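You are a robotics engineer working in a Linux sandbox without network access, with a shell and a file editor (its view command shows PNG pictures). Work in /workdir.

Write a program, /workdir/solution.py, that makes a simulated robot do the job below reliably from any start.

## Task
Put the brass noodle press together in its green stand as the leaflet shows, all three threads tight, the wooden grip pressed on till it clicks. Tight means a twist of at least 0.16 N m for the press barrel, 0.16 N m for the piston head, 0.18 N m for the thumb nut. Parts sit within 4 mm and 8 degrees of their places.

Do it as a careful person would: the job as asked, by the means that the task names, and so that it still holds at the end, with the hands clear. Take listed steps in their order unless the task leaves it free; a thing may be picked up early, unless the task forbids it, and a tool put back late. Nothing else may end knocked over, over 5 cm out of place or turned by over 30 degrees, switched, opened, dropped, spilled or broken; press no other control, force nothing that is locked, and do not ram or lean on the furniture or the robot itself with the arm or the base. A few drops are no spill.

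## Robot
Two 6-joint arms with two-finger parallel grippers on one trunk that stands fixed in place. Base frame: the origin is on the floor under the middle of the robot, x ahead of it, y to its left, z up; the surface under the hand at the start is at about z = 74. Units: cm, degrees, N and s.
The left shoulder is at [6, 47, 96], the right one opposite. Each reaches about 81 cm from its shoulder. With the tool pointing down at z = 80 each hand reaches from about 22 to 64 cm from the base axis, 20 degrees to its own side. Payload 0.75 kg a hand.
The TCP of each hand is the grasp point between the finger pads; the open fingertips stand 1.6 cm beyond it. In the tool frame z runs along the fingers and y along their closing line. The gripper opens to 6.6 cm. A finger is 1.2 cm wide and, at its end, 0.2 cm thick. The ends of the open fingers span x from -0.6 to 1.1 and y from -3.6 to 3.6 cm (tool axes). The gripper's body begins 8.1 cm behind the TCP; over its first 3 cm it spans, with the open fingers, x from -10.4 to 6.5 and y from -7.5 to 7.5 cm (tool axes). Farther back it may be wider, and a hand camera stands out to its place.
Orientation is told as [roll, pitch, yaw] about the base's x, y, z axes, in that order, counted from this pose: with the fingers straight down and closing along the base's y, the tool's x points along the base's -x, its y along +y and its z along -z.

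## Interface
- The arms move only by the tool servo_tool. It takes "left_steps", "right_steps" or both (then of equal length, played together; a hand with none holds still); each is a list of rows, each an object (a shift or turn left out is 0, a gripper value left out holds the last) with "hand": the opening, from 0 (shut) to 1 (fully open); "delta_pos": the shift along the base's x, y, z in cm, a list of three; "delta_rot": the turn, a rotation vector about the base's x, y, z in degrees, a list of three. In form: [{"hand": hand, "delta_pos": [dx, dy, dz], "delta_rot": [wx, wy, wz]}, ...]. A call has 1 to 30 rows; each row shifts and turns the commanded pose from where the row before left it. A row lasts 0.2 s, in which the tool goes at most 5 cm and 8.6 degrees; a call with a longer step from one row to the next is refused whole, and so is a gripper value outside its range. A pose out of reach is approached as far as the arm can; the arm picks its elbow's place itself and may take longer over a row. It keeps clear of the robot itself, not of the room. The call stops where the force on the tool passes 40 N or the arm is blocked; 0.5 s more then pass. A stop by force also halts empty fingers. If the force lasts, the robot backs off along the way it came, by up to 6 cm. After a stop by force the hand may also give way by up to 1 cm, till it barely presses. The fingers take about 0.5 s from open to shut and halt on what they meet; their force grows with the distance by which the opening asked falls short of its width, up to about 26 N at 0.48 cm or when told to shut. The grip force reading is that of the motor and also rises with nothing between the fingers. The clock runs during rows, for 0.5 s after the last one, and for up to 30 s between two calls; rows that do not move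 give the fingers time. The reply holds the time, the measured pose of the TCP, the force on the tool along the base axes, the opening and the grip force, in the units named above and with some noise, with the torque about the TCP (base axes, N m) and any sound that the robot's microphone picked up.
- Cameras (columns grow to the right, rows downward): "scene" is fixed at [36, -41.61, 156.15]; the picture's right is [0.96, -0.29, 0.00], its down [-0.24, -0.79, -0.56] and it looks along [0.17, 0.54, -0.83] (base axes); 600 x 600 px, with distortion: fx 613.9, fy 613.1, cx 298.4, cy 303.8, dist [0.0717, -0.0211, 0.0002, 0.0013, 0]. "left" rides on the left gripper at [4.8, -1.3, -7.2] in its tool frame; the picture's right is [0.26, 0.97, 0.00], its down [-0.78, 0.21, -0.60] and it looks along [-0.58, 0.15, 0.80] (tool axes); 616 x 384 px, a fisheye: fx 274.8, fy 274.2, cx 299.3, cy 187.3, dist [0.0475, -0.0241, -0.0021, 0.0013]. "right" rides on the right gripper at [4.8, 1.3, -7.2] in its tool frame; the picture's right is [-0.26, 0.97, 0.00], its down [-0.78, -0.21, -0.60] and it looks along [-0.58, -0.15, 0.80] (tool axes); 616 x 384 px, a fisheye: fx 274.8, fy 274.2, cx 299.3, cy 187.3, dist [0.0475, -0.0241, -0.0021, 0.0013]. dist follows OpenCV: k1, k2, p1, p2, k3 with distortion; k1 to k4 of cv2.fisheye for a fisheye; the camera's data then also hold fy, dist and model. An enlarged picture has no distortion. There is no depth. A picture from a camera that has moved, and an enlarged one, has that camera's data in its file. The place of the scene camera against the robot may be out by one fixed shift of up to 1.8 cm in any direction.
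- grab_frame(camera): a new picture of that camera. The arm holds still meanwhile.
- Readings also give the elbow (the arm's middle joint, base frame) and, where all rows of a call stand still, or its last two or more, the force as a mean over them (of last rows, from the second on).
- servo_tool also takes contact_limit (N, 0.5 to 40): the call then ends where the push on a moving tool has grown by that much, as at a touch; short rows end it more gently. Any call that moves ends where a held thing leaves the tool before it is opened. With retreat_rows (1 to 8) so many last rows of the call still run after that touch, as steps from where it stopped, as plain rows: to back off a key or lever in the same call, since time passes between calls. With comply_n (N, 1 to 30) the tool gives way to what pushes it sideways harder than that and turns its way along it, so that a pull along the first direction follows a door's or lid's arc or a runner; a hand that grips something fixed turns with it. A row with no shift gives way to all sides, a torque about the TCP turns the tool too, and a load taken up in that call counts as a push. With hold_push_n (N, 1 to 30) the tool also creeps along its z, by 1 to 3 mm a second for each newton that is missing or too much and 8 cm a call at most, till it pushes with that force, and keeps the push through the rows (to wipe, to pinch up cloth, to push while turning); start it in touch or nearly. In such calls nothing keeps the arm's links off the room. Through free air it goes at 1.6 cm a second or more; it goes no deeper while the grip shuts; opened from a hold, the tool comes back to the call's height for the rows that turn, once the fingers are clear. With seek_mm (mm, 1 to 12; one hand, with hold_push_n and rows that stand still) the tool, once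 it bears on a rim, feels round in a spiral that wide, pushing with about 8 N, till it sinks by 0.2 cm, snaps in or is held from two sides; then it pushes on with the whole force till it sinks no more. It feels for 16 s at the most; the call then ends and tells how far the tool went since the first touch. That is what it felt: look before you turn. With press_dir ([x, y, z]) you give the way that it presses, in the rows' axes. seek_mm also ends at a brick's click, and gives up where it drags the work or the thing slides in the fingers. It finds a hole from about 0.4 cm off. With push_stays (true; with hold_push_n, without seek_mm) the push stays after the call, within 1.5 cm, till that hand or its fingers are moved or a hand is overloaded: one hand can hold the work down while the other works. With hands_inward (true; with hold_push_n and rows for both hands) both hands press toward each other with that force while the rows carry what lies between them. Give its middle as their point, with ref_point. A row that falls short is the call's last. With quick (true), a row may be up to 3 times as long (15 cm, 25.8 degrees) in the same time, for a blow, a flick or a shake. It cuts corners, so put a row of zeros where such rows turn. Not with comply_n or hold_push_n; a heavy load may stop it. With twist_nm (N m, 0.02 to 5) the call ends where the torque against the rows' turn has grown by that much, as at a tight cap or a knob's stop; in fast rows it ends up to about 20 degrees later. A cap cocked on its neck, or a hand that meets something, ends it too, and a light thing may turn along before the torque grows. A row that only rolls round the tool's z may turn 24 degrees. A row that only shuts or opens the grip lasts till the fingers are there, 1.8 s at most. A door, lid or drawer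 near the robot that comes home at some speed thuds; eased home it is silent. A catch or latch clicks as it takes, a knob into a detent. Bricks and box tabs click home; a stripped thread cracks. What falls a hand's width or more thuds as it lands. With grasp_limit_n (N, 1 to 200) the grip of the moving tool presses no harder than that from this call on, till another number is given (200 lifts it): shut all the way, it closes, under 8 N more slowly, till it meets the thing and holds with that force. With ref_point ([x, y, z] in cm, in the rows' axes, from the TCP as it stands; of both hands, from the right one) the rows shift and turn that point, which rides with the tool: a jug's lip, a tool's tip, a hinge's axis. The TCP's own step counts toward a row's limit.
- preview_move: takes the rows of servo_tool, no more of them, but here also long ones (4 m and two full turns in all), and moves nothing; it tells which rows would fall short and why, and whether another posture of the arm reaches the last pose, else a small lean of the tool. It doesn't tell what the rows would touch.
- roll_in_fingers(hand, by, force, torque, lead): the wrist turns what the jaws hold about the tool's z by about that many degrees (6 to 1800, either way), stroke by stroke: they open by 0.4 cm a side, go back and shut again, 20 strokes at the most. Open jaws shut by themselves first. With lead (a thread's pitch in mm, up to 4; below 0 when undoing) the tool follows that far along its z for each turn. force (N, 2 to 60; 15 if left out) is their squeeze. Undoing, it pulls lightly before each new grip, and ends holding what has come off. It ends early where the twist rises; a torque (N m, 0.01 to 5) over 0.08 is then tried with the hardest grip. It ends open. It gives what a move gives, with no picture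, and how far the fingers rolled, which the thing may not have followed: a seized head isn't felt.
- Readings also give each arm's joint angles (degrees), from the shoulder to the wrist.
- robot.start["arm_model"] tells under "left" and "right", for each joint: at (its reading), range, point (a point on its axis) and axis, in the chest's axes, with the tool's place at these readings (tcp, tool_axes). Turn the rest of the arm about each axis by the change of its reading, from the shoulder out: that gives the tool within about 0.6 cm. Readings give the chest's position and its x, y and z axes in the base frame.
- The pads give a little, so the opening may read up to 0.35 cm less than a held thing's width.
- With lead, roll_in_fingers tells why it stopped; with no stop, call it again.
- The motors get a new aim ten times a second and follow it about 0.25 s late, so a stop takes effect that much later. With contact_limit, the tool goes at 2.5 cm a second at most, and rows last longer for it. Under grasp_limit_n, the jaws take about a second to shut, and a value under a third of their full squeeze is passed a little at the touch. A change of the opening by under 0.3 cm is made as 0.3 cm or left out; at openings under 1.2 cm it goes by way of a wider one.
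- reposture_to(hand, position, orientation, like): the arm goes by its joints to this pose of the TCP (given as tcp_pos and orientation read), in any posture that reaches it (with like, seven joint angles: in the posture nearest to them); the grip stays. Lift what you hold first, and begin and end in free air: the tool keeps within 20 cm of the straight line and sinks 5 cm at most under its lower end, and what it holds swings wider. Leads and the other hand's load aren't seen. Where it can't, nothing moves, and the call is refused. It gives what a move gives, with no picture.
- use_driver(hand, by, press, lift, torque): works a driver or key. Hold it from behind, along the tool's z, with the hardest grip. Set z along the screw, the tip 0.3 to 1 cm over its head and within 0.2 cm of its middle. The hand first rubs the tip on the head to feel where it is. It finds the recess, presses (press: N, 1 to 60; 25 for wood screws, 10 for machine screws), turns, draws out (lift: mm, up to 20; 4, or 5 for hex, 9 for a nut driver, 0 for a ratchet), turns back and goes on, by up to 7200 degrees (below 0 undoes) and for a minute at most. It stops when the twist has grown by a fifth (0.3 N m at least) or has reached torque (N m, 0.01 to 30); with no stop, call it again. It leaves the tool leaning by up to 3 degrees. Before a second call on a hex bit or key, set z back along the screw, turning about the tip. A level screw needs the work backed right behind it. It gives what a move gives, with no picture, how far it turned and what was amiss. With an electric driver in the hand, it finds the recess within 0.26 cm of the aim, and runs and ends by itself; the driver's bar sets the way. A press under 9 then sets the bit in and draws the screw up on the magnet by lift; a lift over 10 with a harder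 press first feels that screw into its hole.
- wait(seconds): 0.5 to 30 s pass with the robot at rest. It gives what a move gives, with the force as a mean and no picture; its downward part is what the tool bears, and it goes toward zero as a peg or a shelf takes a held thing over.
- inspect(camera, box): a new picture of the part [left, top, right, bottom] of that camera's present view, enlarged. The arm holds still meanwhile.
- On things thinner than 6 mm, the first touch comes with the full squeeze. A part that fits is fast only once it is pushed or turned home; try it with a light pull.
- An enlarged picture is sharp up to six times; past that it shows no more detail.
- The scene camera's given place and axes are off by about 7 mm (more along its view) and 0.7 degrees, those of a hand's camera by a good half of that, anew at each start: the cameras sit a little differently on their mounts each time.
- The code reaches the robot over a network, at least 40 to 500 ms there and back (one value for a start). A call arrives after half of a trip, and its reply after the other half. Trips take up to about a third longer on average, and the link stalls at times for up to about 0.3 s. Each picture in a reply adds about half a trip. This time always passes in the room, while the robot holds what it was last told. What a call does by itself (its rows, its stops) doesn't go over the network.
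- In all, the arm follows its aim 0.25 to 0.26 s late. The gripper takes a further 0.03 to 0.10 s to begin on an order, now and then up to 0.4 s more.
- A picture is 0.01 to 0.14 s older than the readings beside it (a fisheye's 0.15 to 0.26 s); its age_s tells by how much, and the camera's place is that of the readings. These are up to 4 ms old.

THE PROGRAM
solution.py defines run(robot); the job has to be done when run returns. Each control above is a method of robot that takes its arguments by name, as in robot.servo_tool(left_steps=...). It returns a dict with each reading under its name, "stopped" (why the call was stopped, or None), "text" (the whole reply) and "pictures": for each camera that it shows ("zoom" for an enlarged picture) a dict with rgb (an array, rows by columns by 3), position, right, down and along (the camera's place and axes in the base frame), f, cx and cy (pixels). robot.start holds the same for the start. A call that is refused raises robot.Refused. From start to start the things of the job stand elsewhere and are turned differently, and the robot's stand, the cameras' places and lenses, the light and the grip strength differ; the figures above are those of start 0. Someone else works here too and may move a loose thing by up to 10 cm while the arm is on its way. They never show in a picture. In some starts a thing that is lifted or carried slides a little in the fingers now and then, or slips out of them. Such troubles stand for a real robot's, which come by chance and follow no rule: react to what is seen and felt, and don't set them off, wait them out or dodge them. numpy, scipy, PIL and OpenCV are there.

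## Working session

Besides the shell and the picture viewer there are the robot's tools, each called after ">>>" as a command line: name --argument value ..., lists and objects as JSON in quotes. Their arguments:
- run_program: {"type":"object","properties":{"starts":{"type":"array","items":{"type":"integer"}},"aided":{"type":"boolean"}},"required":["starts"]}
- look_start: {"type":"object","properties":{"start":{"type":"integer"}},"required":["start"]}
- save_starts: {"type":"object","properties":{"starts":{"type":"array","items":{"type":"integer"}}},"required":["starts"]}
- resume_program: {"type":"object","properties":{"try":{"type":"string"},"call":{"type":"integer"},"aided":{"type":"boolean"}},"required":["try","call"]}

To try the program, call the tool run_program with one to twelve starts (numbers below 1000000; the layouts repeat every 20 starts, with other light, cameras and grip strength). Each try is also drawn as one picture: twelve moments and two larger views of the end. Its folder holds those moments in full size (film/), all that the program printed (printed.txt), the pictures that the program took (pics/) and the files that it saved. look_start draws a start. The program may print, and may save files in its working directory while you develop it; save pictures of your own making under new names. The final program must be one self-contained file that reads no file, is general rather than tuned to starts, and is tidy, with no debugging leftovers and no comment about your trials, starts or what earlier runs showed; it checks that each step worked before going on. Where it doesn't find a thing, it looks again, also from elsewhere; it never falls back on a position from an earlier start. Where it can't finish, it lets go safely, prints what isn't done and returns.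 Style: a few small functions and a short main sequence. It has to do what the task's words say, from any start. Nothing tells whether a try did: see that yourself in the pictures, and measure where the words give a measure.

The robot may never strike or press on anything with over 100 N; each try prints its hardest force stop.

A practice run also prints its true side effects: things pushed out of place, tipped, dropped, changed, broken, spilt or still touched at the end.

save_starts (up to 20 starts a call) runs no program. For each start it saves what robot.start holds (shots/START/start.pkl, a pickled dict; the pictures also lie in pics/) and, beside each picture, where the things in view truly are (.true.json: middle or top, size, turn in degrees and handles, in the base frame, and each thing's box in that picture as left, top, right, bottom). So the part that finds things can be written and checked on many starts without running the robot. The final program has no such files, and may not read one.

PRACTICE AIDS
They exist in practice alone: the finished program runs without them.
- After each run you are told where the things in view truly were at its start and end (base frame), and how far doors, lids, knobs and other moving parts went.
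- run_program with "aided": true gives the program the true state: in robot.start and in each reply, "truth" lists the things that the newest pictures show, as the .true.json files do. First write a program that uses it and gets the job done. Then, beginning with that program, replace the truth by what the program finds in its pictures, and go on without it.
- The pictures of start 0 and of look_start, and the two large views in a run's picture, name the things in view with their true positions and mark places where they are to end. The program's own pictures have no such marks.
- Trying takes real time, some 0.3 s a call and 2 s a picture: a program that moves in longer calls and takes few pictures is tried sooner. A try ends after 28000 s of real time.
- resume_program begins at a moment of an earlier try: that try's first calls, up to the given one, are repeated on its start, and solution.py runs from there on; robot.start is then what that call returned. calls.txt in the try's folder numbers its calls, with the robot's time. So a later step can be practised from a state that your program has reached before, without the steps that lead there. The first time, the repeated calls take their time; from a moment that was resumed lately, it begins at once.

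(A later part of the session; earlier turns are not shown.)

```bash
cd /workdir; grep -n "set_down \['', 'disc'" runs/049_start24/notes.txt | head -2; sed -n '/^place \[.., .disc/,$p' runs/049_start24/notes.txt | cut -c1-210 | head -60
```

```text
68:set_down ['', 'disc', 5] call 92 t=258.8
place ['', 'disc', 5] call 91 t=251.5
set_down ['', 'disc', 5] call 92 t=258.8
  look 93 left disc held True m=0.64 moved [ 0.3   0.19  0.03  0.2  -0.27  0.05] sd [0.01 0.02 0.02] ERR [-0.05  0.02  0.02  0.    0.49  0.  ]
  look 94 left ring  True m=0.59 moved [-0.06 -0.03 -0.03  0.06  0.22  0.02] sd [0.01 0.01 0.01] ERR [-0.03 -0.04  0.03  0.23  0.09  0.  ]
    settle left calls 95-98 miss [0.01 0.08 0.15] rot [ 0.04 -0.36  0.6 ]
  look 99 left disc held True m=0.75 moved [ 0.02  0.09 -0.09  0.05  0.12  0.07] sd [0.01 0.01 0.01] ERR [-0.03 -0.03 -0.01  0.    0.24  0.  ]
  look 100 left ring  True m=0.62 moved [ 0.    0.01 -0.02 -0.07  0.14 -0.  ] sd [0.01 0.01 0.01] ERR [-0.03 -0.03  0.01  0.23  0.16  0.  ]
    settle left calls 101-102 miss [-0.02  0.01  0.03] rot [-0.   -0.36  0.76]
    settle left calls 103-104 miss [-0.01  0.04 -0.  ] rot [-0.08 -0.44  0.55]
  look 105 left disc held True m=0.79 moved [ 0.04  0.08 -0.08 -0.05  0.07 -0.03] sd [0.01 0.02 0.02] ERR [0.01 0.01 0.03 0.   0.26 0.  ]
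   seated True
    grip left calls 106-106 6.3 -> 6.36 TRUE [51.1, 4.1, 76.7] yaw -176.0 tilt 0
  look 109 left disc  False m=0.12 moved [ 0.88 -0.47  0.52  0.77 -1.65 -0.02] sd [0.03 0.03 0.05] ERR [ 0.85 -0.5   0.54  0.    2.02  0.  ]
place TROUBLE the disc is not in its place call 109
fit TROUBLE the disc is not in its place call 109
let_go [''] call 109 t=None
    grip left calls 110-110 6.6 -> 6.36 TRUE [51.1, 4.1, 76.7] yaw -176.0 tilt 0
    grip left calls 112-112 6.6 -> 6.36 TRUE [51.1, 4.1, 76.7] yaw -176.0 tilt 0
    grip right calls 113-113 6.6 -> 6.59 TRUE [51.1, 4.1, 76.7] yaw -176.0 tilt 0
fit ['', 'disc'] call 113 t=307.0
locate ['', 'disc'] call 113 t=307.0
search_round ['', 'disc'] call 113 t=307.0
   search True [50.59  3.71 77.47] tilt 15 dir -175 TRUE [51.1, 4.1, 76.7] yaw -176.0 tilt 0
  look 121 left disc  True m=0.42 moved [-0.27  0.62  1.3   0.08  0.11  0.44] sd [0.02 0.02 0.06] ERR [-0.45  0.65  2.27  0.   15.31  0.  ]
push_flat ['', 'disc'] call 121 t=None
    grip left calls 123-123 0 -> 0.0 TRUE [51.1, 4.1, 76.7] yaw -176.0 tilt 0
    settle left calls 125-126 miss [0.05 0.08 0.02] rot [ 0.01 -0.    0.03]
    lower left calls 127-129 miss [ 0.14 -0.07 -0.  ] F [-4.4  3.5  3.2]
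    grip left calls 132-132 6.6 -> 6.59 TRUE [51.1, 4.1, 76.7] yaw -176.0 tilt 0
locate ['', 'disc'] call 132 t=366.9
search_round ['', 'disc'] call 132 t=366.9
   search True [50.33  4.02 77.96] tilt 1 dir 149 TRUE [51.1, 4.1, 76.7] yaw -176.0 tilt 0
  look 140 left disc  True m=0.41 moved [-1.04  0.89  2.86 -0.33 -0.15 -0.2 ] sd [0.01 0.02 0.05] ERR [-1.49  1.22  4.32  0.    2.07  0.  ]
plan ['', 'disc'] call 140 t=None
   plan left heading -44 turn 90
take ['', 'disc', '', 'left', ''] call 140 t=None
    grip left calls 141-141 6.6 -> 6.59 TRUE [51.1, 4.1, 76.7] yaw -176.0 tilt 0
  look 144 left disc  True m=0.51 moved [-0.25 -0.17 -0.77 -1.12 -0.68 -0.65] sd [0.01 0.01 0.03] ERR [-1.73  1.05  3.55  0.    3.32  0.  ]
    settle left calls 145-147 miss [ 0.01 -0.04  0.03] rot [ 0.02 -0.74  0.3 ]
  look 149 left disc  True m=0.55 moved [ 0.29 -0.21 -0.86  1.5   1.47  0.16] sd [0.01 0.01 0.02] ERR [-1.44  0.84  2.69  0.    1.22  0.  ]
    settle left calls 150-150 miss [-0.1  -0.01 -0.07] rot [ 0.01 -0.46  0.39]
    lower left calls 151-154 miss [-0.04 -0.2   0.06] F [-2.3  2.7  2.8]
    grip left calls 155-155 0 -> 0.0 TRUE [51.1, 4.1, 76.7] yaw -176.0 tilt 0
take TROUBLE the fingers missed the disc call 155
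fit TROUBLE the fingers missed the disc call 155
let_go [''] call 155 t=431.4
    grip left calls 156-156 1.5 -> 1.5 TRUE [51.1, 4.1, 76.7] yaw -176.0 tilt 0
    grip left calls 158-158 6.6 -> 6.59 TRUE [51.1, 4.1, 76.7] yaw -176.0 tilt 0
    grip right calls 159-159 6.6 -> 6.59 TRUE [51.1, 4.1, 76.7] yaw -176.0 tilt 0
fit ['', 'disc'] call 159 t=443.5
locate ['', 'disc'] call 159 t=443.5
search_round ['', 'disc'] call 159 t=443.5
   search True [50.2   3.99 78.06] tilt 1 dir 143 TRUE [51.1, 4.1, 76.7] yaw -176.0 tilt 0
  look 167 left disc  True m=0.41 moved [-0.99  0.88  2.61 -0.45  0.25 -0.42] sd [0.02 0.02 0.05] ERR [-1.58  1.19  4.17  0.    1.3   0.  ]
plan ['', 'disc'] call 167 t=None
   plan left heading -44 turn 90
take ['', 'disc', '', 'left', ''] call 167 t=None
    grip left calls 168-168 6.6 -> 6.59 TRUE [51.1, 4.1, 76.7] yaw -176.0 tilt 0
  look 171 left disc  True m=0.45 moved [-0.23 -0.01 -0.85  0.15 -0.04  0.08] sd [0.01 0.01 0.03] ERR [-1.81  1.18  3.32  0.    1.2   0.  ]
    settle left calls 172-176 miss [ 0.   -0.04 -0.05] rot [-0.38 -0.8   0.3 ]
```

```bash
cd /workdir; grep -m9 found runs/049_start21/notes.txt; sed -n '/^fit \[.., .washer/,$p' runs/049_start21/notes.txt | cut -c1-210 | head -60; grep -n -A22 "TROUBLE the barrel is no longer" runs/049_start21/notes.txt | cut -c1-200 | head -30
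```

```text
   found ring (array([48.32, 19.76, 74.66]), 100)
   found disc (array([48.36, 30.8 , 75.68]), 1)
   found barrel (array([61.39, 23.74, 74.78]), 1)
   found head (array([ 62.07, -13.04,  74.84]), 1)
   found crank None
   found washer None
   found nut None
   found grip None
   found crank None
fit ['', 'washer'] call 465 t=None
locate ['', 'washer'] call 465 t=None
survey ['', '', False] call 465 t=None
   found washer None
survey ['', '', True] call 474 t=None
   found washer (array([58.05,  4.78, 75.55]), 32)
  look 494 left washer  False m=0.22 moved [-1.17 -0.45  0.23 -0.06 -0.68 -4.85] sd [0.16 0.63 0.32] ERR [ 9.73 28.25  0.1   0.   32.86  0.  ]
locate TROUBLE the washer is not to be seen call 494
fit TROUBLE the washer is not to be seen call 494
let_go [''] call 494 t=None
    grip left calls 496-496 6.6 -> 6.57 TRUE [47.2, -24.0, 75.8] yaw -90.0 tilt 0
    grip right calls 497-497 5.220000000000001 -> 5.22 TRUE [47.2, -24.0, 75.8] yaw -90.0 tilt 0
    grip right calls 498-498 6.6 -> 6.6 TRUE [47.2, -24.0, 75.8] yaw -90.0 tilt 0
fit ['', 'washer'] call 498 t=1296.1
locate ['', 'washer'] call 498 t=1296.1
search_round ['', 'washer'] call 498 t=1296.1
   search True [73.22  2.29 75.76] tilt 46 dir -1 TRUE [47.2, -24.0, 75.8] yaw -90.0 tilt 0
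  look 506 left washer  True m=0.30 moved [-0.14 -0.25  0.36  0.05  1.31  0.5 ] sd [0.23 0.65 0.06] ERR [25.79 26.41  0.64  0.   47.3   0.  ]
push_flat ['', 'washer'] call 508 t=None
    grip left calls 510-510 0 -> 0.0 TRUE [47.2, -24.0, 75.8] yaw -90.0 tilt 0
push_flat TROUBLE the left arm cannot reach [ 66.   6. 100.] call 510
fit TROUBLE the left arm cannot reach [ 66.   6. 100.] call 510
let_go [''] call 510 t=1327.3
    grip left calls 511-511 1.5 -> 1.5 TRUE [47.2, -24.0, 75.8] yaw -90.0 tilt 0
    grip left calls 513-513 6.6 -> 6.6 TRUE [47.2, -24.0, 75.8] yaw -90.0 tilt 0
    grip right calls 514-514 6.6 -> 6.6 TRUE [47.2, -24.0, 75.8] yaw -90.0 tilt 0
fit ['', 'washer'] call 514 t=1339.0
locate ['', 'washer'] call 514 t=1339.0
search_round ['', 'washer'] call 514 t=1339.0
   search True [72.36  1.69 75.8 ] tilt 38 dir 3 TRUE [47.2, -24.0, 75.8] yaw -90.0 tilt 0
  look 522 left washer  False m=0.19 moved [ 2.04  3.11  0.52  0.18 -0.29 -5.96] sd [0.39 0.68 0.15] ERR [27.07 29.17  0.84  0.   37.8   0.  ]
survey ['', '', False] call 522 t=None
   found washer None
survey ['', '', True] call 531 t=None
   found washer (array([58.06,  4.77, 75.51]), 33)
  look 551 left washer  False m=0.22 moved [-1.26 -0.42  0.28  0.02 -0.77 -5.84] sd [0.16 0.61 0.32] ERR [ 9.65 28.27  0.11  0.   32.87  0.  ]
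locate TROUBLE the washer is not to be seen call 551
fit TROUBLE the washer is not to be seen call 551
let_go [''] call 551 t=None
    grip left calls 553-553 6.6 -> 6.6 TRUE [47.2, -24.0, 75.8] yaw -90.0 tilt 0
    grip right calls 554-554 6.6 -> 6.6 TRUE [47.2, -24.0, 75.8] yaw -90.0 tilt 0
fit ['', 'washer'] call 554 t=1429.0
locate ['', 'washer'] call 554 t=1429.0
search_round ['', 'washer'] call 554 t=1429.0
   search True [73.2   8.43 75.93] tilt 46 dir -1 TRUE [47.2, -24.0, 75.8] yaw -90.0 tilt 0
  look 561 left washer  True m=0.50 moved [ 0.39 -0.05 -0.28  0.33  2.36 -1.07] sd [0.12 0.38 0.01] ERR [26.24 32.75  0.13  0.   48.48  0.  ]
push_flat ['', 'washer'] call 561 t=None
    grip left calls 563-563 0 -> 0.0 TRUE [47.2, -24.0, 75.8] yaw -90.0 tilt 0
push_flat TROUBLE the left arm cannot reach [ 68.  11. 100.] call 563
fit TROUBLE the left arm cannot reach [ 68.  11. 100.] call 563
let_go [''] call 563 t=1455.2
    grip left calls 564-564 1.5 -> 1.5 TRUE [47.2, -24.0, 75.8] yaw -90.0 tilt 0
    grip left calls 566-566 6.6 -> 6.6 TRUE [47.2, -24.0, 75.8] yaw -90.0 tilt 0
    grip right calls 567-567 6.6 -> 6.6 TRUE [47.2, -24.0, 75.8] yaw -90.0 tilt 0
fit ['', 'washer'] call 567 t=1466.4
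locate ['', 'washer'] call 567 t=1466.4
search_round ['', 'washer'] call 567 t=1466.4
   search True [75.99  7.69 76.43] tilt 43 dir -33 TRUE [47.2, -24.0, 75.8] yaw -90.0 tilt 0
  look 574 left washer  True m=0.37 moved [-0.7  -1.25 -0.08  0.41  0.97  3.01] sd [0.02 0.35 0.02] ERR [27.95 30.84  0.85  0.   43.77  0.  ]
push_flat ['', 'washer'] call 574 t=None
98:take TROUBLE the barrel is no longer under the hand call 139
99:fit TROUBLE the barrel is no longer under the hand call 139
100-let_go [''] call 139 t=None
101-    grip left calls 141-141 6.6 -> 6.6 TRUE [53.9, 29.8, 79.1] yaw -111.0 tilt 0
102-    grip right calls 142-142 6.6 -> 6.6 TRUE [53.9, 29.8, 79.1] yaw -111.0 tilt 0
103-fit ['', 'barrel'] call 142 t=310.7
104-locate ['', 'barrel'] call 142 t=310.7
105-search_round ['', 'barrel'] call 142 t=310.7
106-   search True [54.25 29.57 78.93] tilt 0 dir 17 TRUE [53.9, 29.8, 79.1] yaw -111.0 tilt 0
107-  look 149 left barrel  True m=0.51 moved [-0.14 -0.02 -0.06  0.16  0.52 -0.15] sd [0.01 0.01 0.02] ERR [-0.13 -0.07 -0.24  0.    0.62  0.  ]
108-plan ['', 'barrel'] call 149 t=None
109-   plan left heading -70 turn 115
110-take ['', 'barrel', '', 'left', ''] call 149 t=None
111-    grip left calls 150-150 6.6 -> 6.6 TRUE [53.9, 29.8, 79.1] yaw -111.0 tilt 0
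112-  look 152 left barrel  True m=0.37 moved [ 0.08  0.06  0.08  0.37 -0.25 -0.07] sd [0.01 0.01 0.01] ERR [-0.07 -0.04 -0.16  0.    0.27  0.  ]
113-    settle left calls 153-157 miss [-0.07 -0.    0.01] rot [ 0.03 -0.16  0.1 ]
114-  look 158 left barrel  True m=0.38 moved [ 0.01 -0.04  0.   -0.12 -0.15  0.01] sd [0.01 0.01 0.01] ERR [-0.07 -0.06 -0.16  0.    0.15  0.  ]
115-    settle left calls 159-159 miss [ 0.02  0.06 -0.06] rot [ 0.04 -0.15 -0.1 ]
116-    lower left calls 160-163 miss [ 0.13  0.02 -0.07] F [-2.2  0.4  2.7]
117-    grip left calls 164-164 0 -> 4.95 TRUE [53.9, 29.8, 79.2] yaw -111.0 tilt 0
118-place ['', 'barrel', 115] call 164 t=389.6
119-set_down ['', 'barrel', 115] call 165 t=395.2
120-  look 166 left barrel held True m=0.49 moved [-0.   -0.02 -0.02 -0.27 -0.03  0.05] sd [0.01 0.01 0.01] ERR [-0.03 -0.01  0.04  0.    0.37  0.  ]
121-  look 167 left ring  True m=0.53 moved [-0.02  0.03  0.04 -0.01  0.05 -0.07] sd [0.01 0.01 0.03] ERR [-0.07  0.    0.04  0.21  0.3   0.  ]
```

```bash
cd /workdir; sed -n '/^fit \[.., .grip/,$p' runs/049_start20/notes.txt | cut -c1-210 | head -190
```

```text
fit ['', 'grip'] call 710 t=None
locate ['', 'grip'] call 710 t=None
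  look 713 right grip  True m=0.55 moved [-0.23  0.08  0.61 -0.09  0.05 -0.  ] sd [0.04 0.02 0.08] ERR [-0.16 -0.06  0.26  0.    0.44  0.  ]
plan ['', 'grip'] call 713 t=None
   plan right heading 52 turn 100
take ['', 'grip', '', 'right', ''] call 713 t=None
    grip right calls 714-714 4.300000000000001 -> 4.38 TRUE [63.2, -24.1, 77.1] yaw -90.0 tilt 0
  look 716 right grip  True m=0.59 moved [ 0.14  0.01  0.04  0.02 -0.09  0.  ] sd [0.01 0.01 0.01] ERR [-0.03 -0.05  0.3   0.    0.48  0.  ]
    settle right calls 717-720 miss [ 0.03 -0.09  0.08] rot [ 0.1  -0.55 -0.77]
  look 721 right grip  True m=0.60 moved [-0.   -0.02 -0.01  0.   -0.    0.  ] sd [0.01 0.01 0.01] ERR [-0.04 -0.08  0.29  0.    0.48  0.  ]
    settle right calls 722-722 miss [-0.03 -0.03 -0.05] rot [ 0.07 -0.43 -0.8 ]
    lower right calls 723-729 miss [-0.05  0.16  0.17] F [4.8 1.  1.8]
    grip right calls 730-730 0 -> 1.92 TRUE [63.3, -24.2, 77.1] yaw -91.0 tilt 0
place ['', 'grip', 100] call 730 t=1918.2
set_down ['', 'grip', 100] call 731 t=1924.0
  look 732 right grip held True m=0.56 moved [0.21 0.03 0.02 0.4  0.13 0.12] sd [0.02 0.02 0.01] ERR [-0.16  0.19  0.06  0.    0.67  1.  ]
  look 734 right crank  False m=0.16 moved [ 0.16  0.08  0.04 -0.14  0.26 -1.13] sd [0.05 0.02 0.04] ERR [  0.25   0.27   0.05 -15.05   0.47   0.  ]
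    settle right calls 735-738 miss [-0.07  0.06  0.02] rot [-0.85  1.03  0.3 ]
  look 739 right grip held True m=0.52 moved [-0.04 -0.02  0.01  0.07 -0.07  0.13] sd [0.01 0.01 0.01] ERR [-0.16  0.1   0.16  0.    1.58  1.  ]
  look 741 right crank  False m=0.18 moved [ 0.28  0.54  0.2  -0.22  0.14  1.43] sd [0.08 0.04 0.05] ERR [  0.37   0.73   0.21 -12.49   0.32   0.  ]
    settle right calls 742-743 miss [-0.02 -0.02 -0.02] rot [-1.07  1.19  0.34]
    lower right calls 744-746 miss [-0.21 -0.09 -2.99] F [-4.8 -4.9  1.1]
  look 747 right grip held True m=0.54 moved [-0.04  0.03  0.05  0.56 -0.33  0.07] sd [0.02 0.02 0.01] ERR [-0.15  0.05  0.15  0.    2.82  2.  ]
   seated False
set_down ['', 'grip', 100] call 748 t=1949.1
  look 749 right grip held True m=0.54 moved [-0.03  0.01  0.01 -0.31  0.08  0.1 ] sd [0.02 0.02 0.01] ERR [-0.17  0.14  0.05  0.    2.21  1.  ]
  look 751 right crank  False m=0.17 moved [ 0.02 -0.1   0.3  -0.1   0.02 -1.39] sd [0.07 0.03 0.05] ERR [  0.1    0.09   0.31 -15.3    0.37   0.  ]
    settle right calls 752-755 miss [ 0.   -0.02 -0.04] rot [-1.1   0.82  0.2 ]
  look 756 right grip held True m=0.51 moved [-0.02 -0.   -0.   -0.25  0.15  0.07] sd [0.01 0.01 0.01] ERR [-0.1   0.1   0.1   0.    1.17  0.  ]
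  look 758 right crank  False m=0.20 moved [ 0.33  0.61  0.21  0.43 -0.52  1.54] sd [0.05 0.03 0.04] ERR [  0.4    0.78   0.22 -12.37   0.96   0.  ]
    settle right calls 759-758 miss [ 0.03 -0.   -0.01] rot [-0.83  0.64  0.14]
    lower right calls 759-761 miss [-0.17 -0.03 -3.02] F [-2.  -1.5  2.3]
  look 762 right grip held True m=0.54 moved [-0.01 -0.    0.    0.39 -0.07  0.09] sd [0.02 0.02 0.01] ERR [-0.14  0.08  0.14  0.    2.18  1.  ]
   seated False
set_down ['', 'grip', 100] call 763 t=1968.2
  look 764 right grip held True m=0.54 moved [-0.   -0.   -0.03 -0.03 -0.03  0.09] sd [0.02 0.02 0.01] ERR [-0.16  0.15  0.09  0.    2.61  1.  ]
  look 766 right crank  False m=0.20 moved [0.29 0.63 0.18 0.07 0.06 2.06] sd [0.06 0.03 0.05] ERR [  0.38   0.82   0.18 -11.86   0.53   0.  ]
    settle right calls 767-771 miss [ 0.03  0.04 -0.1 ] rot [-1.51  1.38 -0.01]
  look 772 right grip held True m=0.51 moved [ 0.02  0.   -0.13 -0.43  0.29  0.14] sd [0.01 0.01 0.01] ERR [-0.11  0.14  0.14  0.    1.64  1.  ]
  look 774 right crank  False m=0.20 moved [ 0.37  0.67  0.18  0.85 -0.35  1.88] sd [0.09 0.05 0.06] ERR [  0.45   0.83   0.18 -12.03   1.31   0.  ]
    settle right calls 775-778 miss [ 0.01 -0.02 -0.25] rot [-0.44  0.34 -0.33]
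    lower right calls 779-782 miss [-0.24  0.03 -3.02] F [-4.5 -4.3  1.8]
  look 783 right grip held True m=0.53 moved [-0.03  0.03  0.01 -0.91  0.76  0.14] sd [0.02 0.02 0.01] ERR [-0.15  0.12  0.1   0.    0.47  1.  ]
   seated False
place TROUBLE the grip does not go into its place call 784
fit TROUBLE the grip does not go into its place call 784
let_go [''] call 784 t=2002.4
    grip right calls 785-785 0 -> 1.92 TRUE [51.7, -1.0, 101.7] yaw -81.0 tilt 0
lay ['', '', ''] call 785 t=2003.7
  look 787 right grip held True m=0.52 moved [-0.01  0.03  0.04  1.45 -1.4   0.14] sd [0.02 0.02 0.01] ERR [-0.01 -0.05  0.3   0.    2.47  1.  ]
    settle right calls 788-792 miss [-0.03  0.07 -0.04] rot [-0.1  -0.19 -0.25]
    lower right calls 793-799 miss [-0.35  0.03 -0.2 ] F [ 5.1  2.3 -0.8]
    grip right calls 800-800 3.42 -> 3.4 TRUE [63.5, -24.2, 77.1] yaw -92.0 tilt 0
    grip left calls 801-801 6.2 -> 6.2 TRUE [63.5, -24.2, 77.1] yaw -92.0 tilt 0
    grip left calls 802-802 6.6 -> 6.6 TRUE [63.5, -24.2, 77.1] yaw -92.0 tilt 0
    grip right calls 803-803 4.9 -> 4.92 TRUE [63.5, -24.2, 77.1] yaw -92.0 tilt 0
    grip right calls 806-806 6.6 -> 6.6 TRUE [63.5, -24.2, 77.1] yaw -92.0 tilt 0
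fit ['', 'grip'] call 806 t=2047.9
locate ['', 'grip'] call 806 t=2047.9
search_round ['', 'grip'] call 806 t=2047.9
   search True [ 63.69 -23.7   76.78] tilt 0 dir -42 TRUE [63.5, -24.2, 77.1] yaw -92.0 tilt 0
  look 813 right grip  True m=0.55 moved [-0.1   0.04  0.1  -0.01  0.02  0.  ] sd [0.04 0.02 0.08] ERR [-0.16 -0.07  0.24  0.    0.32  0.  ]
plan ['', 'grip'] call 813 t=None
   plan right heading 52 turn 100
take ['', 'grip', '', 'right', ''] call 813 t=None
    grip right calls 814-814 4.300000000000001 -> 4.3 TRUE [63.5, -24.2, 77.1] yaw -92.0 tilt 0
  look 817 right grip  False m=0.13 moved [ 0.56 -0.37  0.42  0.14  0.07 -0.  ] sd [0.05 0.05 0.02] ERR [-1.81 -4.95  0.66  0.    0.19  0.  ]
take TROUBLE the grip is no longer under the hand call 817
fit TROUBLE the grip is no longer under the hand call 817
let_go [''] call 817 t=None
    grip left calls 818-818 6.6 -> 6.6 TRUE [65.7, -19.7, 77.1] yaw -112.0 tilt 0
    grip right calls 819-819 5.8 -> 5.8 TRUE [65.7, -19.7, 77.1] yaw -112.0 tilt 0
    grip right calls 821-821 6.6 -> 6.6 TRUE [65.7, -19.7, 77.1] yaw -112.0 tilt 0
fit ['', 'grip'] call 821 t=2098.1
locate ['', 'grip'] call 821 t=2098.1
search_round ['', 'grip'] call 821 t=2098.1
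   search True [ 65.92 -19.14  76.76] tilt 0 dir -54 TRUE [65.7, -19.7, 77.1] yaw -112.0 tilt 0
  look 828 right grip  True m=0.58 moved [-0.14  0.02  0.13 -0.15 -0.06  0.01] sd [0.04 0.02 0.08] ERR [-0.13 -0.04  0.24  0.    0.41  0.  ]
plan ['', 'grip'] call 828 t=None
   plan right heading 45 turn 105
take ['', 'grip', '', 'right', ''] call 828 t=None
    grip right calls 829-829 4.300000000000001 -> 4.3 TRUE [65.7, -19.7, 77.1] yaw -112.0 tilt 0
  look 831 right grip  True m=0.60 moved [ 0.12  0.    0.05 -0.   -0.08 -0.  ] sd [0.01 0.01 0.01] ERR [-0.01 -0.04  0.29  0.    0.47  0.  ]
    settle right calls 832-834 miss [ 0.08 -0.01 -0.17] rot [ 0.27  0.3  -0.05]
  look 835 right grip  True m=0.58 moved [-0.02 -0.03  0.02  0.06 -0.04 -0.  ] sd [0.01 0.01 0.01] ERR [-0.03 -0.07  0.31  0.    0.47  0.  ]
    settle right calls 836-835 miss [ 0.07 -0.01 -0.17] rot [ 0.35  0.2  -0.12]
    lower right calls 836-839 miss [-0.01  0.1  -0.02] F [-14.8  -4.8   4.9]
    grip right calls 840-840 0 -> 1.98 TRUE [65.8, -19.7, 77.2] yaw -112.0 tilt 0
place ['', 'grip', 105] call 840 t=2151.4
set_down ['', 'grip', 105] call 841 t=2157.3
  look 842 right grip held True m=0.55 moved [ 0.16  0.03 -0.01  0.48 -0.58  0.12] sd [0.02 0.01 0.01] ERR [-0.1   0.11  0.09  0.    0.57  1.  ]
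  look 844 right crank  False m=0.18 moved [-0.03 -0.24  0.27 -1.02  1.11 -1.39] sd [0.06 0.02 0.04] ERR [ -0.01  -0.02   0.28 -15.32   1.31   0.  ]
    settle right calls 845-847 miss [ 0.06 -0.05 -0.15] rot [-0.8   0.57  0.29]
  look 848 right grip held True m=0.53 moved [-0.01 -0.01 -0.03 -0.1   0.14  0.13] sd [0.01 0.01 0.01] ERR [-0.14  0.13  0.09  0.    0.88  0.  ]
  look 850 right crank  True m=0.26 moved [ 0.33  1.08 -0.44 -1.53  0.    8.51] sd [0.06 0.04 0.04] ERR [ 0.32  1.32 -0.44 -5.41  1.15  0.  ]
    settle right calls 851-853 miss [-0.01  0.03  0.09] rot [-0.27 -0.02  0.47]
    lower right calls 854-856 miss [-0.23  0.09 -3.36] F [-11.  -11.2  -0.6]
  look 857 right grip held True m=0.56 moved [-0.02 -0.01 -0.    0.1  -0.09  0.15] sd [0.02 0.01 0.01] ERR [-0.12  0.1   0.1   0.    0.81  0.  ]
   seated False
set_down ['', 'grip', 105] call 858 t=2180.7
  look 859 right grip held True m=0.55 moved [ 0.01  0.    0.   -0.03  0.13  0.11] sd [0.02 0.01 0.01] ERR [-0.1   0.08  0.13  0.    0.24  1.  ]
  look 861 right crank  True m=0.28 moved [-0.16 -1.15  0.3   0.06  0.84  3.54] sd [0.02 0.02 0.03] ERR [ 0.19  0.21 -0.15 -2.73  1.76  0.  ]
    settle right calls 862-866 miss [0.01 0.01 0.03] rot [-1.19  1.11  0.43]
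  look 867 right grip held True m=0.52 moved [-0.   -0.02 -0.01 -0.09  0.13  0.12] sd [0.01 0.01 0.01] ERR [-0.12  0.07  0.1   0.    1.56  0.  ]
  look 869 right crank  True m=0.30 moved [ 0.01 -0.01  0.18  1.01 -0.62 -0.49] sd [0.02 0.02 0.02] ERR [ 0.19  0.17  0.03 -3.22  0.67  0.  ]
    settle right calls 870-869 miss [-0.02  0.04  0.15] rot [-1.07  0.95  0.32]
    lower right calls 870-879 miss [-0.12  0.06 -0.26] F [-7.2 -6.8  1.4]
  look 880 right grip held True m=0.52 moved [-0.04 -0.01 -0.   -0.17  0.08  0.19] sd [0.02 0.01 0.01] ERR [-0.14  0.11  0.16  0.    1.73  0.  ]
   seated True
   >> 888 servo_tool heard: snap
    grip right calls 890-890 3.6 -> 3.58 TRUE [52.9, -1.1, 95.9] yaw -98.0 tilt 0
  look 892 right grip  True m=0.56 moved [ 0.17 -0.03  0.13  0.54 -0.2  -0.  ] sd [0.02 0.01 0.01] ERR [-0.11  0.07  0.13  0.    0.6   0.  ]
let_go [''] call 892 t=None
    grip left calls 893-893 6.6 -> 6.6 TRUE [52.9, -1.1, 95.9] yaw -98.0 tilt 0
    grip right calls 894-894 5.08 -> 5.08 TRUE [52.9, -1.1, 95.9] yaw -98.0 tilt 0
    grip right calls 896-896 6.6 -> 6.58 TRUE [52.9, -1.1, 95.9] yaw -98.0 tilt 0
```

```bash
cd /workdir; wc -l src/*.py; cat src/a_geo.py src/b_arm.py src/c_shapes.py
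```

```text
   68 src/a_geo.py
  168 src/b_arm.py
  149 src/c_shapes.py
  114 src/d_see.py
  286 src/e_bench.py
  447 src/f_job.py
 1232 total
"""Puts the noodle press together. Lengths are in cm, angles in degrees, poses are 4 x 4 matrices."""
from dataclasses import dataclass, replace
from itertools import product

import cv2
import numpy as np
from numpy.linalg import inv, norm, solve
from scipy.optimize import least_squares
from scipy.spatial import ConvexHull
from scipy.spatial.transform import Rotation

UP = np.array([0.0, 0.0, 1.0])
DOWNWARD = np.diag([-1.0, 1.0, -1.0])
TABLE = 74.0


class Trouble(Exception):
    """A step could not be done."""


# ---------------------------------------------------------------- poses

def pose(place=(0, 0, 0), turn=(0, 0, 0)):
    T = np.eye(4)
    T[:3, :3], T[:3, 3] = cv2.Rodrigues(np.radians(np.array(turn, float)))[0], place
    return T


def turn_of(T):
    return Rotation.from_matrix(T[:3, :3]).as_rotvec(degrees=True)


def gap(A, B):
    """The shift and the turn, in the outer axes, that lead from pose A to pose B."""
    return np.r_[B[:3, 3] - A[:3, 3], turn_of(B @ inv(A))]


def moved(T, step):
    return pose(T[:3, 3] + step[:3], step[3:]) @ pose(-T[:3, 3]) @ T


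def raised(T, dz):
    return pose(UP * dz) @ T


def apply(T, points):
    return np.asarray(points) @ T[:3, :3].T + T[:3, 3]


def unit(v):
    return v / np.maximum(norm(v, axis=-1, keepdims=True), 1e-9)


def wrap(angle, period=360):
    return (angle + period / 2) % period - period / 2


def bearing(v):
    return np.degrees(np.arctan2(v[1], v[0]))


def tilt_of(T):
    return np.degrees(np.arccos(np.clip(T[2, 2], -1, 1)))


def leaning(point, lean, heading, back=0.0):
    """A hand pose whose fingers lean from plumb towards heading, with the TCP short of point by back."""
    return pose(point, UP * heading) @ pose(turn=(0, 180 - lean, 0)) @ pose((0, 0, -back))


# ---------------------------------------------------------------- the arms

class Arm:
    """One arm, steered in true coordinates: joint offsets, sag and joint friction are allowed for."""

    JOINTS = [0, 1, 3, 4, 5, 6]
    PLAY = np.array([0.22, 0.8, 0.45, 0.1, 0.15, 0.22])  # how far friction lets a joint trail its aim
    STRAIGHT = 12                                        # the reading of a straight elbow

    def __init__(self, robot, side):
        self.robot, self.side, self.sign = robot, side, 1 if side == "left" else -1
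        model, chest = robot.start["arm_model"][side], np.array(robot.start["chest position"])
        self.rest = np.array(model["at"])[self.JOINTS]
        self.points = np.array(model["point"])[self.JOINTS] + chest
        self.axes = unit(np.array(model["axis"])[self.JOINTS])
        self.tool = pose(model["tcp"] + chest, turn_of(np.array(model["tool_axes"]).T))
        self.offset = np.zeros(6)                       # true joint angles minus their readings
        self.trim = np.zeros(6)                         # the sag that the arm's own weight does not explain
        self.take(robot.start)
        self.aim = self.q + self.sag(self.q)
        self.camera = Camera(robot, side, self)

    def __getitem__(self, reading):
        return np.array(self.reply[f"{self.side}_{reading}"])

    def take(self, reply):
        self.reply = reply
        T = pose(self["tcp_pos"])
        T[:3, :3] = Rotation.from_euler("xyz", self["orientation"], degrees=True).as_matrix() @ DOWNWARD
        self.q = self.ik(T, self["joint angles"][self.JOINTS])

    @property
    def pose(self):
        return self.fk(self.q + self.offset)

    def fk(self, q, jacobian=False, along=0):
        T, axes, points = np.eye(4), [], []
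        for axis, point, angle in zip(self.axes, self.points, q - self.rest):
            axes.append(T[:3, :3] @ axis)
            points.append(apply(T, point))
            turn = pose(point, axis * angle)
            turn[:3, 3] = apply(turn, -point)
            T = T @ turn
        T = T @ self.tool @ pose((0, 0, along))
        return (T, np.c_[np.radians(np.cross(axes, T[:3, 3] - points)), axes].T) if jacobian else T

    def ik(self, T, q):
        """The joint angles near q for pose T; if it is out of reach, they come with a straight elbow."""
        q = np.array(q, float)
        for _ in range(25):
            now, J = self.fk(q, True)
            miss = gap(now, T)
            if norm(miss) < 1e-3:
                return q
            step = solve(J.T @ J + 1e-4 * np.eye(6), J.T @ miss)
            q += step / max(1, np.abs(step).max() / 20)
            q[2] = max(q[2], self.STRAIGHT)
        return np.r_[q[:2], self.STRAIGHT, q[3:]]

    def sag(self, q):
        """What the joints' aims have to add to readings q to bear the arm, friction aside."""
        wrist, tool = (self.fk(q, True, along)[1][2] for along in (-20, 0))
        return self.trim + (0, 2.44 * wrist[1] - 1.6 * wrist[2], 0.98 * wrist[2], 1.86 * tool[3], 1.08 * tool[4], 0)

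    def reach(self, T, q):
        """The joint readings near q for a true pose, which is drawn in towards the shoulder if it lies too far out."""
        inward = unit(self.points[1] - T[:3, 3]) * (1, 1, 0)
        for pull in np.arange(0, 15, 0.5):
            found = self.ik(pose(inward * pull) @ T, q + self.offset) - self.offset
            if found[1] < 68 and found[2] > 30:
                return found
        raise Trouble(f"the {self.side} arm cannot reach {T[:3, 3].round()}")

    def facing(self, point):
        return bearing(point - self.points[1])

    def posture(self, T):
        """The joint angles for a pose, with the wrist bent the usual way."""
        q = self.ik(T, [self.facing(apply(T, (0, 0, -20))) * self.axes[0, 2], 30, 80, 0, 45, 0])
        return wrap(q if wrap(q[4]) > 0 else q * [1, 1, 1, 1, -1, 1] + [0, 0, 0, 180, 0, 180])

    def ease(self, T):
        """How many degrees a pose leaves to the nearest joint limit, a straight elbow or a straight wrist."""
        q = self.posture(T)
        return min(67 - q[1], q[2] - 32, 125 - abs(q[3]), q[4] - 10, 120 - q[4], 165 - abs(q[5]))

    def send(self, aims, hand=None, **options):
        """Plays rows through the given joint aims and lets the arm come to rest; tells whether all of them ran."""
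        poses, rows = [self.fk(q) for q in (self.aim, *aims, aims[-1], aims[-1])], []
        for step in map(gap, poses, poses[1:]):
            count = int(max(norm(step[:3]) / 4.8, norm(step[3:]) / 8.4)) + 1
            row = {"delta_pos": (step[:3] / count).tolist(), "delta_rot": (step[3:] / count).tolist()}
            rows += [row if hand is None else {**row, "hand": hand}] * count
        for first in range(0, len(rows), 30):
            self.take(self.robot.servo_tool(**{f"{self.side}_steps": rows[first:first + 30]}, **options))
            if self.reply["stopped"] or "out of reach" in self.reply["text"]:
                self.trim = np.zeros(6)
                self.aim = self.q + 0.8 * self.sag(self.q)
                return False
        self.aim = aims[-1]
        return True

    def move(self, *aims):
        if not self.send(aims):
            raise Trouble(f"the {self.side} arm was stopped: {self.reply['stopped'] or 'out of reach'}")

    def course(self, path):
        """Joint aims that go through true poses, leading each joint by its sag and its friction."""
        q, aims, lead = self.q, [], self.aim - self.q - self.sag(self.q)
        for A, B in zip((self.pose, *path), path):
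            way = gap(A, B)
            count = int(max(norm(way[:3]) / 2.5, norm(way[3:]) / 6.5)) + 1
            for i in range(count):
                step = self.reach(moved(A, way * (i + 1) / count), q) - q
                q, lead = q + step, np.clip(lead + 4 * step, -self.PLAY, self.PLAY)
                aims.append(q + self.sag(q) + lead)
        return aims

    def go(self, *path):
        """A move through free air, which also shows how far the joints sag."""
        self.move(*self.course(path))
        lead = self.aim - self.q - self.sag(self.q)
        self.trim += lead - np.clip(lead, -self.PLAY, self.PLAY)

    def shifted(self, shift):
        """The present aim after a shift without any turn of the hand."""
        aim = self.ik(pose(shift) @ self.fk(self.aim), self.aim)
        if aim[2] == self.STRAIGHT:
            raise Trouble(f"the {self.side} arm is at the end of its reach")
        return aim

    def miss(self, T, point):
        """What is missing for a point that rides with the hand to be where pose T puts it."""
        return point - apply(self.pose @ inv(T), point)

    def settle(self, T, point, within):
        """Brings the hand to T. Each correction swings up and comes down anew, so that friction always acts alike."""
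        if norm(gap(self.pose, T)[:3]) > 1 or norm(gap(self.pose, T)[3:]) > 1.5:
            self.go(raised(T, 1))
        for _ in range(7):
            miss = self.miss(T, point)
            if norm(miss[:2]) < within and abs(miss[2]) < 0.25:
                return
            goal, J, wrist = self.shifted(miss), self.fk(self.q, True)[1], self.fk(self.q, True, -20)[1][:3, :3]
            swings = (0.8, 0, 0), (0, -3, 2.5 * np.sign(solve(wrist, UP)[2]))
            aside, up = (solve(J, np.r_[wrist @ swing, 0, 0, 0]) for swing in swings)
            self.move(*[goal + (up + aside) * k for k in (0.5, 1, 1)],
                      *[goal + up * k for k in (0.8, 0.6, 0.4, 0.25, 0.12, 0.05, 0)])

    def lower(self, T, point):
        """Sinks straight down to T in short steps, or till something holds the hand up; returns what is left."""
        lost, start = 0.0, self.miss(T, point)
        miss = start
        while miss[2] < -0.07 and lost < 0.5 + 1.5 * (miss[2] - start[2] < 0.3):
            steer = 0.5 * (norm(miss[:2]) > 0.08 and lost < 0.15)
            step = np.r_[miss[:2] * steer, np.clip(0.6 * miss[2], -0.7, -0.15)]
            self.move(self.shifted(step / 2), self.shifted(step))
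            before, miss = miss[2], self.miss(T, point)
            lost = 0 if miss[2] - before > -0.6 * step[2] else lost + before - step[2] - miss[2]
        if lost > 0.3:
            self.move(self.shifted(UP * lost))
        return -miss[2]

    def grip(self, width):
        self.send([self.aim], hand=width / 6.6)
        return float(self["opening"])


# ---------------------------------------------------------------- shapes

SPACING = 0.12


def line(a, b):
    """Points along a straight edge, each followed by the edge's direction."""
    count = int(norm(b - a) / SPACING + 0.5)
    return np.c_[a + np.outer((np.arange(count) + 0.5) / max(count, 1), b - a), np.tile(unit(b - a), (count, 1))]


class Lathe:
    """A turned body: an outline of (radius, height) pairs swept round an upright axis that stands at x."""

    def __init__(self, *outline, x=0.0, slot=0.0):
        self.outline, self.foot, self.slot = np.array(outline, float), np.array([x, 0, 0]), slot
        self.sides = np.roll(self.outline, -1, 0) - self.outline

    def edges(self, eye):
        eye, found = eye - self.foot, []
        for (r, z), side, last in zip(self.outline, self.sides, np.roll(self.sides, 1, 0)):
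            angles = np.linspace(0, 2 * np.pi, int(2 * np.pi * r / SPACING), endpoint=False)
            out = np.c_[np.cos(angles), np.sin(angles), 0 * angles]
            before, after = (dz * (out @ eye - r) > dr * (eye[2] - z) for dr, dz in (last, side))
            shows = (before != after) | (before & (unit(side) @ unit(last) < 0.5))
            found.append(np.c_[r * out + z * UP, -out[:, 1], out[:, 0], out[:, 2]][shows])
            cosine = (r + side[0] / side[1] * (eye[2] - z)) / norm(eye[:2]) if side[1] > 0 else 1
            for sign in (1, -1) if abs(cosine) < 1 else ():
                angle = np.arctan2(eye[1], eye[0]) + sign * np.arccos(cosine)
                plane = np.array([[np.cos(angle), np.sin(angle), 0], UP])
                found.append(line((r, z) @ plane, ((r, z) + side) @ plane))
        found = np.vstack(found)
        return found[np.abs(found[:, 1]) >= self.slot] + np.r_[self.foot, 0, 0, 0]

    def hides(self, eye, points):
        (x, y, z), (dx, dy, dz) = (points - self.foot).T, unit(eye - points).T
        (radius, base), (widening, rise) = self.outline.T[..., None], self.sides.T[..., None]
        rise = np.where(rise == 0, 1e-4, rise)
        r, dr = radius + widening / rise * (z - base), widening / rise * dz
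        a, b, c = dx * dx + dy * dy - dr * dr, x * dx + y * dy - r * dr, x * x + y * y - r * r
        with np.errstate(all="ignore"):
            hits = (np.sqrt(b * b - a * c) * [[[1]], [[-1]]] - b) / a
            return ((hits > 0.05) & (np.abs((z + hits * dz - base) / rise - 0.5) <= 0.5)).any((0, 1))


class Block:
    """A convex body round the given corners, grown by a rounded skin. Edges under shade are lost in its shadow."""

    def __init__(self, corners, skin=0.0, shade=-np.inf):
        self.hull, self.skin, self.shade = ConvexHull(list(corners)), skin, shade

    def edges(self, eye):
        hull, found = self.hull, [np.zeros((0, 6))]
        facing = hull.equations @ np.r_[eye, 1] > 0
        for face, corner in zip(*np.nonzero(facing[:, None] & ~facing[hull.neighbors])):
            a, b = hull.points[np.delete(hull.simplices[face], corner)]
            out = unit(np.cross(b - a, eye - a))
            out *= self.skin * np.sign(out @ (a - hull.points.mean(0)))
            found.append(line(a + out, b + out))
        found = np.vstack(found)
        return found[found[:, 2] > self.shade]

    def hides(self, eye, points):
        normals, offsets = self.hull.equations[:, :3], self.hull.equations[:, 3] - 0.6 * self.skin
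        slope = unit(eye - points) @ normals.T + 1e-9
        crossing = -(points @ normals.T + offsets) / slope
        return np.where(slope > 0, crossing, np.inf).min(1) > np.where(slope < 0, crossing, 0).max(1)

    def distance(self, points):
        return (points @ self.hull.equations[:, :3].T + self.hull.equations[:, 3]).max(1) - self.skin


def bar(xs, ys, zs, skin=0.0, shade=-np.inf):
    return Block(product(*[(low + skin, high - skin) for low, high in (xs, ys, zs)]), skin, shade)


def gripper(opening):
    """The fingers, the rail behind them, the camera and the housing opposite it, in the tool's axes."""
    sections = [((-0.45, 0.65), (0, 0.2), 1.6), ((-2.4, 2.1), (0.5, 2.4), -3.5), ((-3, 3), (0.7, 2.9), -6)]
    fingers = [Block(((x, side * (opening / 2 + y), z) for xs, ys, z in sections for x, y in product(xs, ys)), 0.1)
               for side in (1, -1)]
    return fingers + [bar((-2.9, 2.9), (-7.5, 7.5), (-20, -6.8)), bar((3, 6.6), (-2.6, 2.6), (-8.8, -6.4), 1),
                      bar((-10.4, 0), (-3, 3), (-14, -8.1))]


SHAPES = {
    "stand": [Lathe((3.08, 1.4), (3.69, 1.4), (3.69, 2.11), (3.08, 2.11), slot=0.8),
              bar((-6.98, 6.98), (-5.48, 5.48), (0.18, 1.4), 0.38, 0.7)],
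    "barrel": [Lathe((2.36, 0), (2.48, 0), (2.48, 8.47), (2.36, 8.47))],
    "head": [Lathe((0, 0), (2.05, 0), (2.05, 0.61), (0.6, 0.61), (0.6, 1.62), (2.89, 1.62), (2.89, 2.84), (1.09, 2.99),
                   (0.95, 4.2), (0.6, 4.2), (0.6, 9.38), (1.2, 9.8), (1.2, 10.1), (0.5, 10.1), (0.5, 11.33),
                   (0.3, 11.63), (0.3, 12.73), (0.19, 12.9), (0, 12.9))],
    "ring": [Lathe((2, 0), (2.88, 0), (2.88, 1.5), (2.62, 1.5), (2.62, 0.23), (2, 0.23)),
             bar((2.7, 3.97), (-0.43, 0.43), (0, 1.2), 0.08), bar((-3.97, -2.7), (-0.43, 0.43), (0, 1.2), 0.08)],
    "disc": [Lathe((0, 0), (2.4, 0), (2.4, 0.21), (0, 0.21))],
    "crank": [Lathe((0.53, 0), (1.13, 0), (1.13, 1.5), (0.53, 1.5)),
              bar((0.8, 6), (-0.6, 0.6), (0, 0.8), 0.1), bar((-6, -0.8), (-0.6, 0.6), (0, 0.8), 0.1),
              Lathe((0, 0.8), (0.4, 0.8), (0.4, 3.37), (0.28, 3.7), (0, 3.7), x=5.2),
              Lathe((0, 0.8), (0.58, 0.8), (0.77, 1.07), (0.8, 1.46), (0.5, 1.92), (0, 2), x=-5.2)],
    "grip": [Lathe((0.45, 0), (1.02, 0), (1.056, 2.99), (1.244, 3.58), (1.05, 4.19), (0, 4.4), (0, 3), (0.45, 3))],
    "nut": [Lathe((0.35, 0), (1.275, 0), (1.275, 1.2), (0.89, 1.6), (0.29, 1.77), (0, 1.78), (0, 1.3), (0.35, 1.3))],
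    "washer": [Lathe((0.353, 0), (1.082, 0), (1.082, 0.3), (0.353, 0.3))],
    "block": [bar((-1.7, 1.7), (-0.4, 0.4), (0, 0.8), 0.05)],
    "pedestal": [Lathe((0, 0), (1.35, 0), (1.35, 1), (0, 1))],
}
TILTS = {"ring": (15,), "disc": (14,), "barrel": (90,), "head": (103,), "crank": (90, -90), "washer": (35,),
         "nut": (90, 162), "grip": (87,)}  # how a part may lie after a fall


class Thing:
    """A shape at a pose that is known to within doubt, a covariance of shifts and turns in its own axes."""

    def __init__(self, name, T, *spread):
        self.name, self.solids, self.hand = name, SHAPES[name], None
        self.pose, self.doubt = T, np.zeros((6, 6))
        self.loosen(*spread)

    @property
    def pose(self):
        return self.hand.pose @ self.local if self.hand else self.local

    @pose.setter
    def pose(self, T):
        self.local = inv(self.hand.pose) @ T if self.hand else T

    @property
    def spread(self):
        return np.sqrt(self.doubt.diagonal()[:3].max())

    @property
    def middle(self):
        points = self.outline()
        return (points.min(0) + points.max(0)) / 2

    def ride(self, hand):
        self.origin = self.pose
        self.hand, self.pose = hand, self.origin

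    def loosen(self, across=0.0, up=0.0, tilt=0.0, yaw=0.01):
        axes = np.kron(np.eye(2), self.pose[:3, :3])
        self.doubt = self.doubt + axes.T * np.square([across, across, up, tilt, tilt, yaw]) @ axes

    def outline(self, first=0):
        """Points all round the thing's solids from the given one on, in the base frame."""
        eyes = np.array([(90, 40, 70), (-90, -40, 70), (-40, 90, 70), (0.1, 0, 90)])
        edges = [solid.edges(eye)[::3] for solid in self.solids[first:] for eye in eyes]
        return apply(self.pose, np.vstack([np.zeros((0, 6)), *edges])[:, :3])
```

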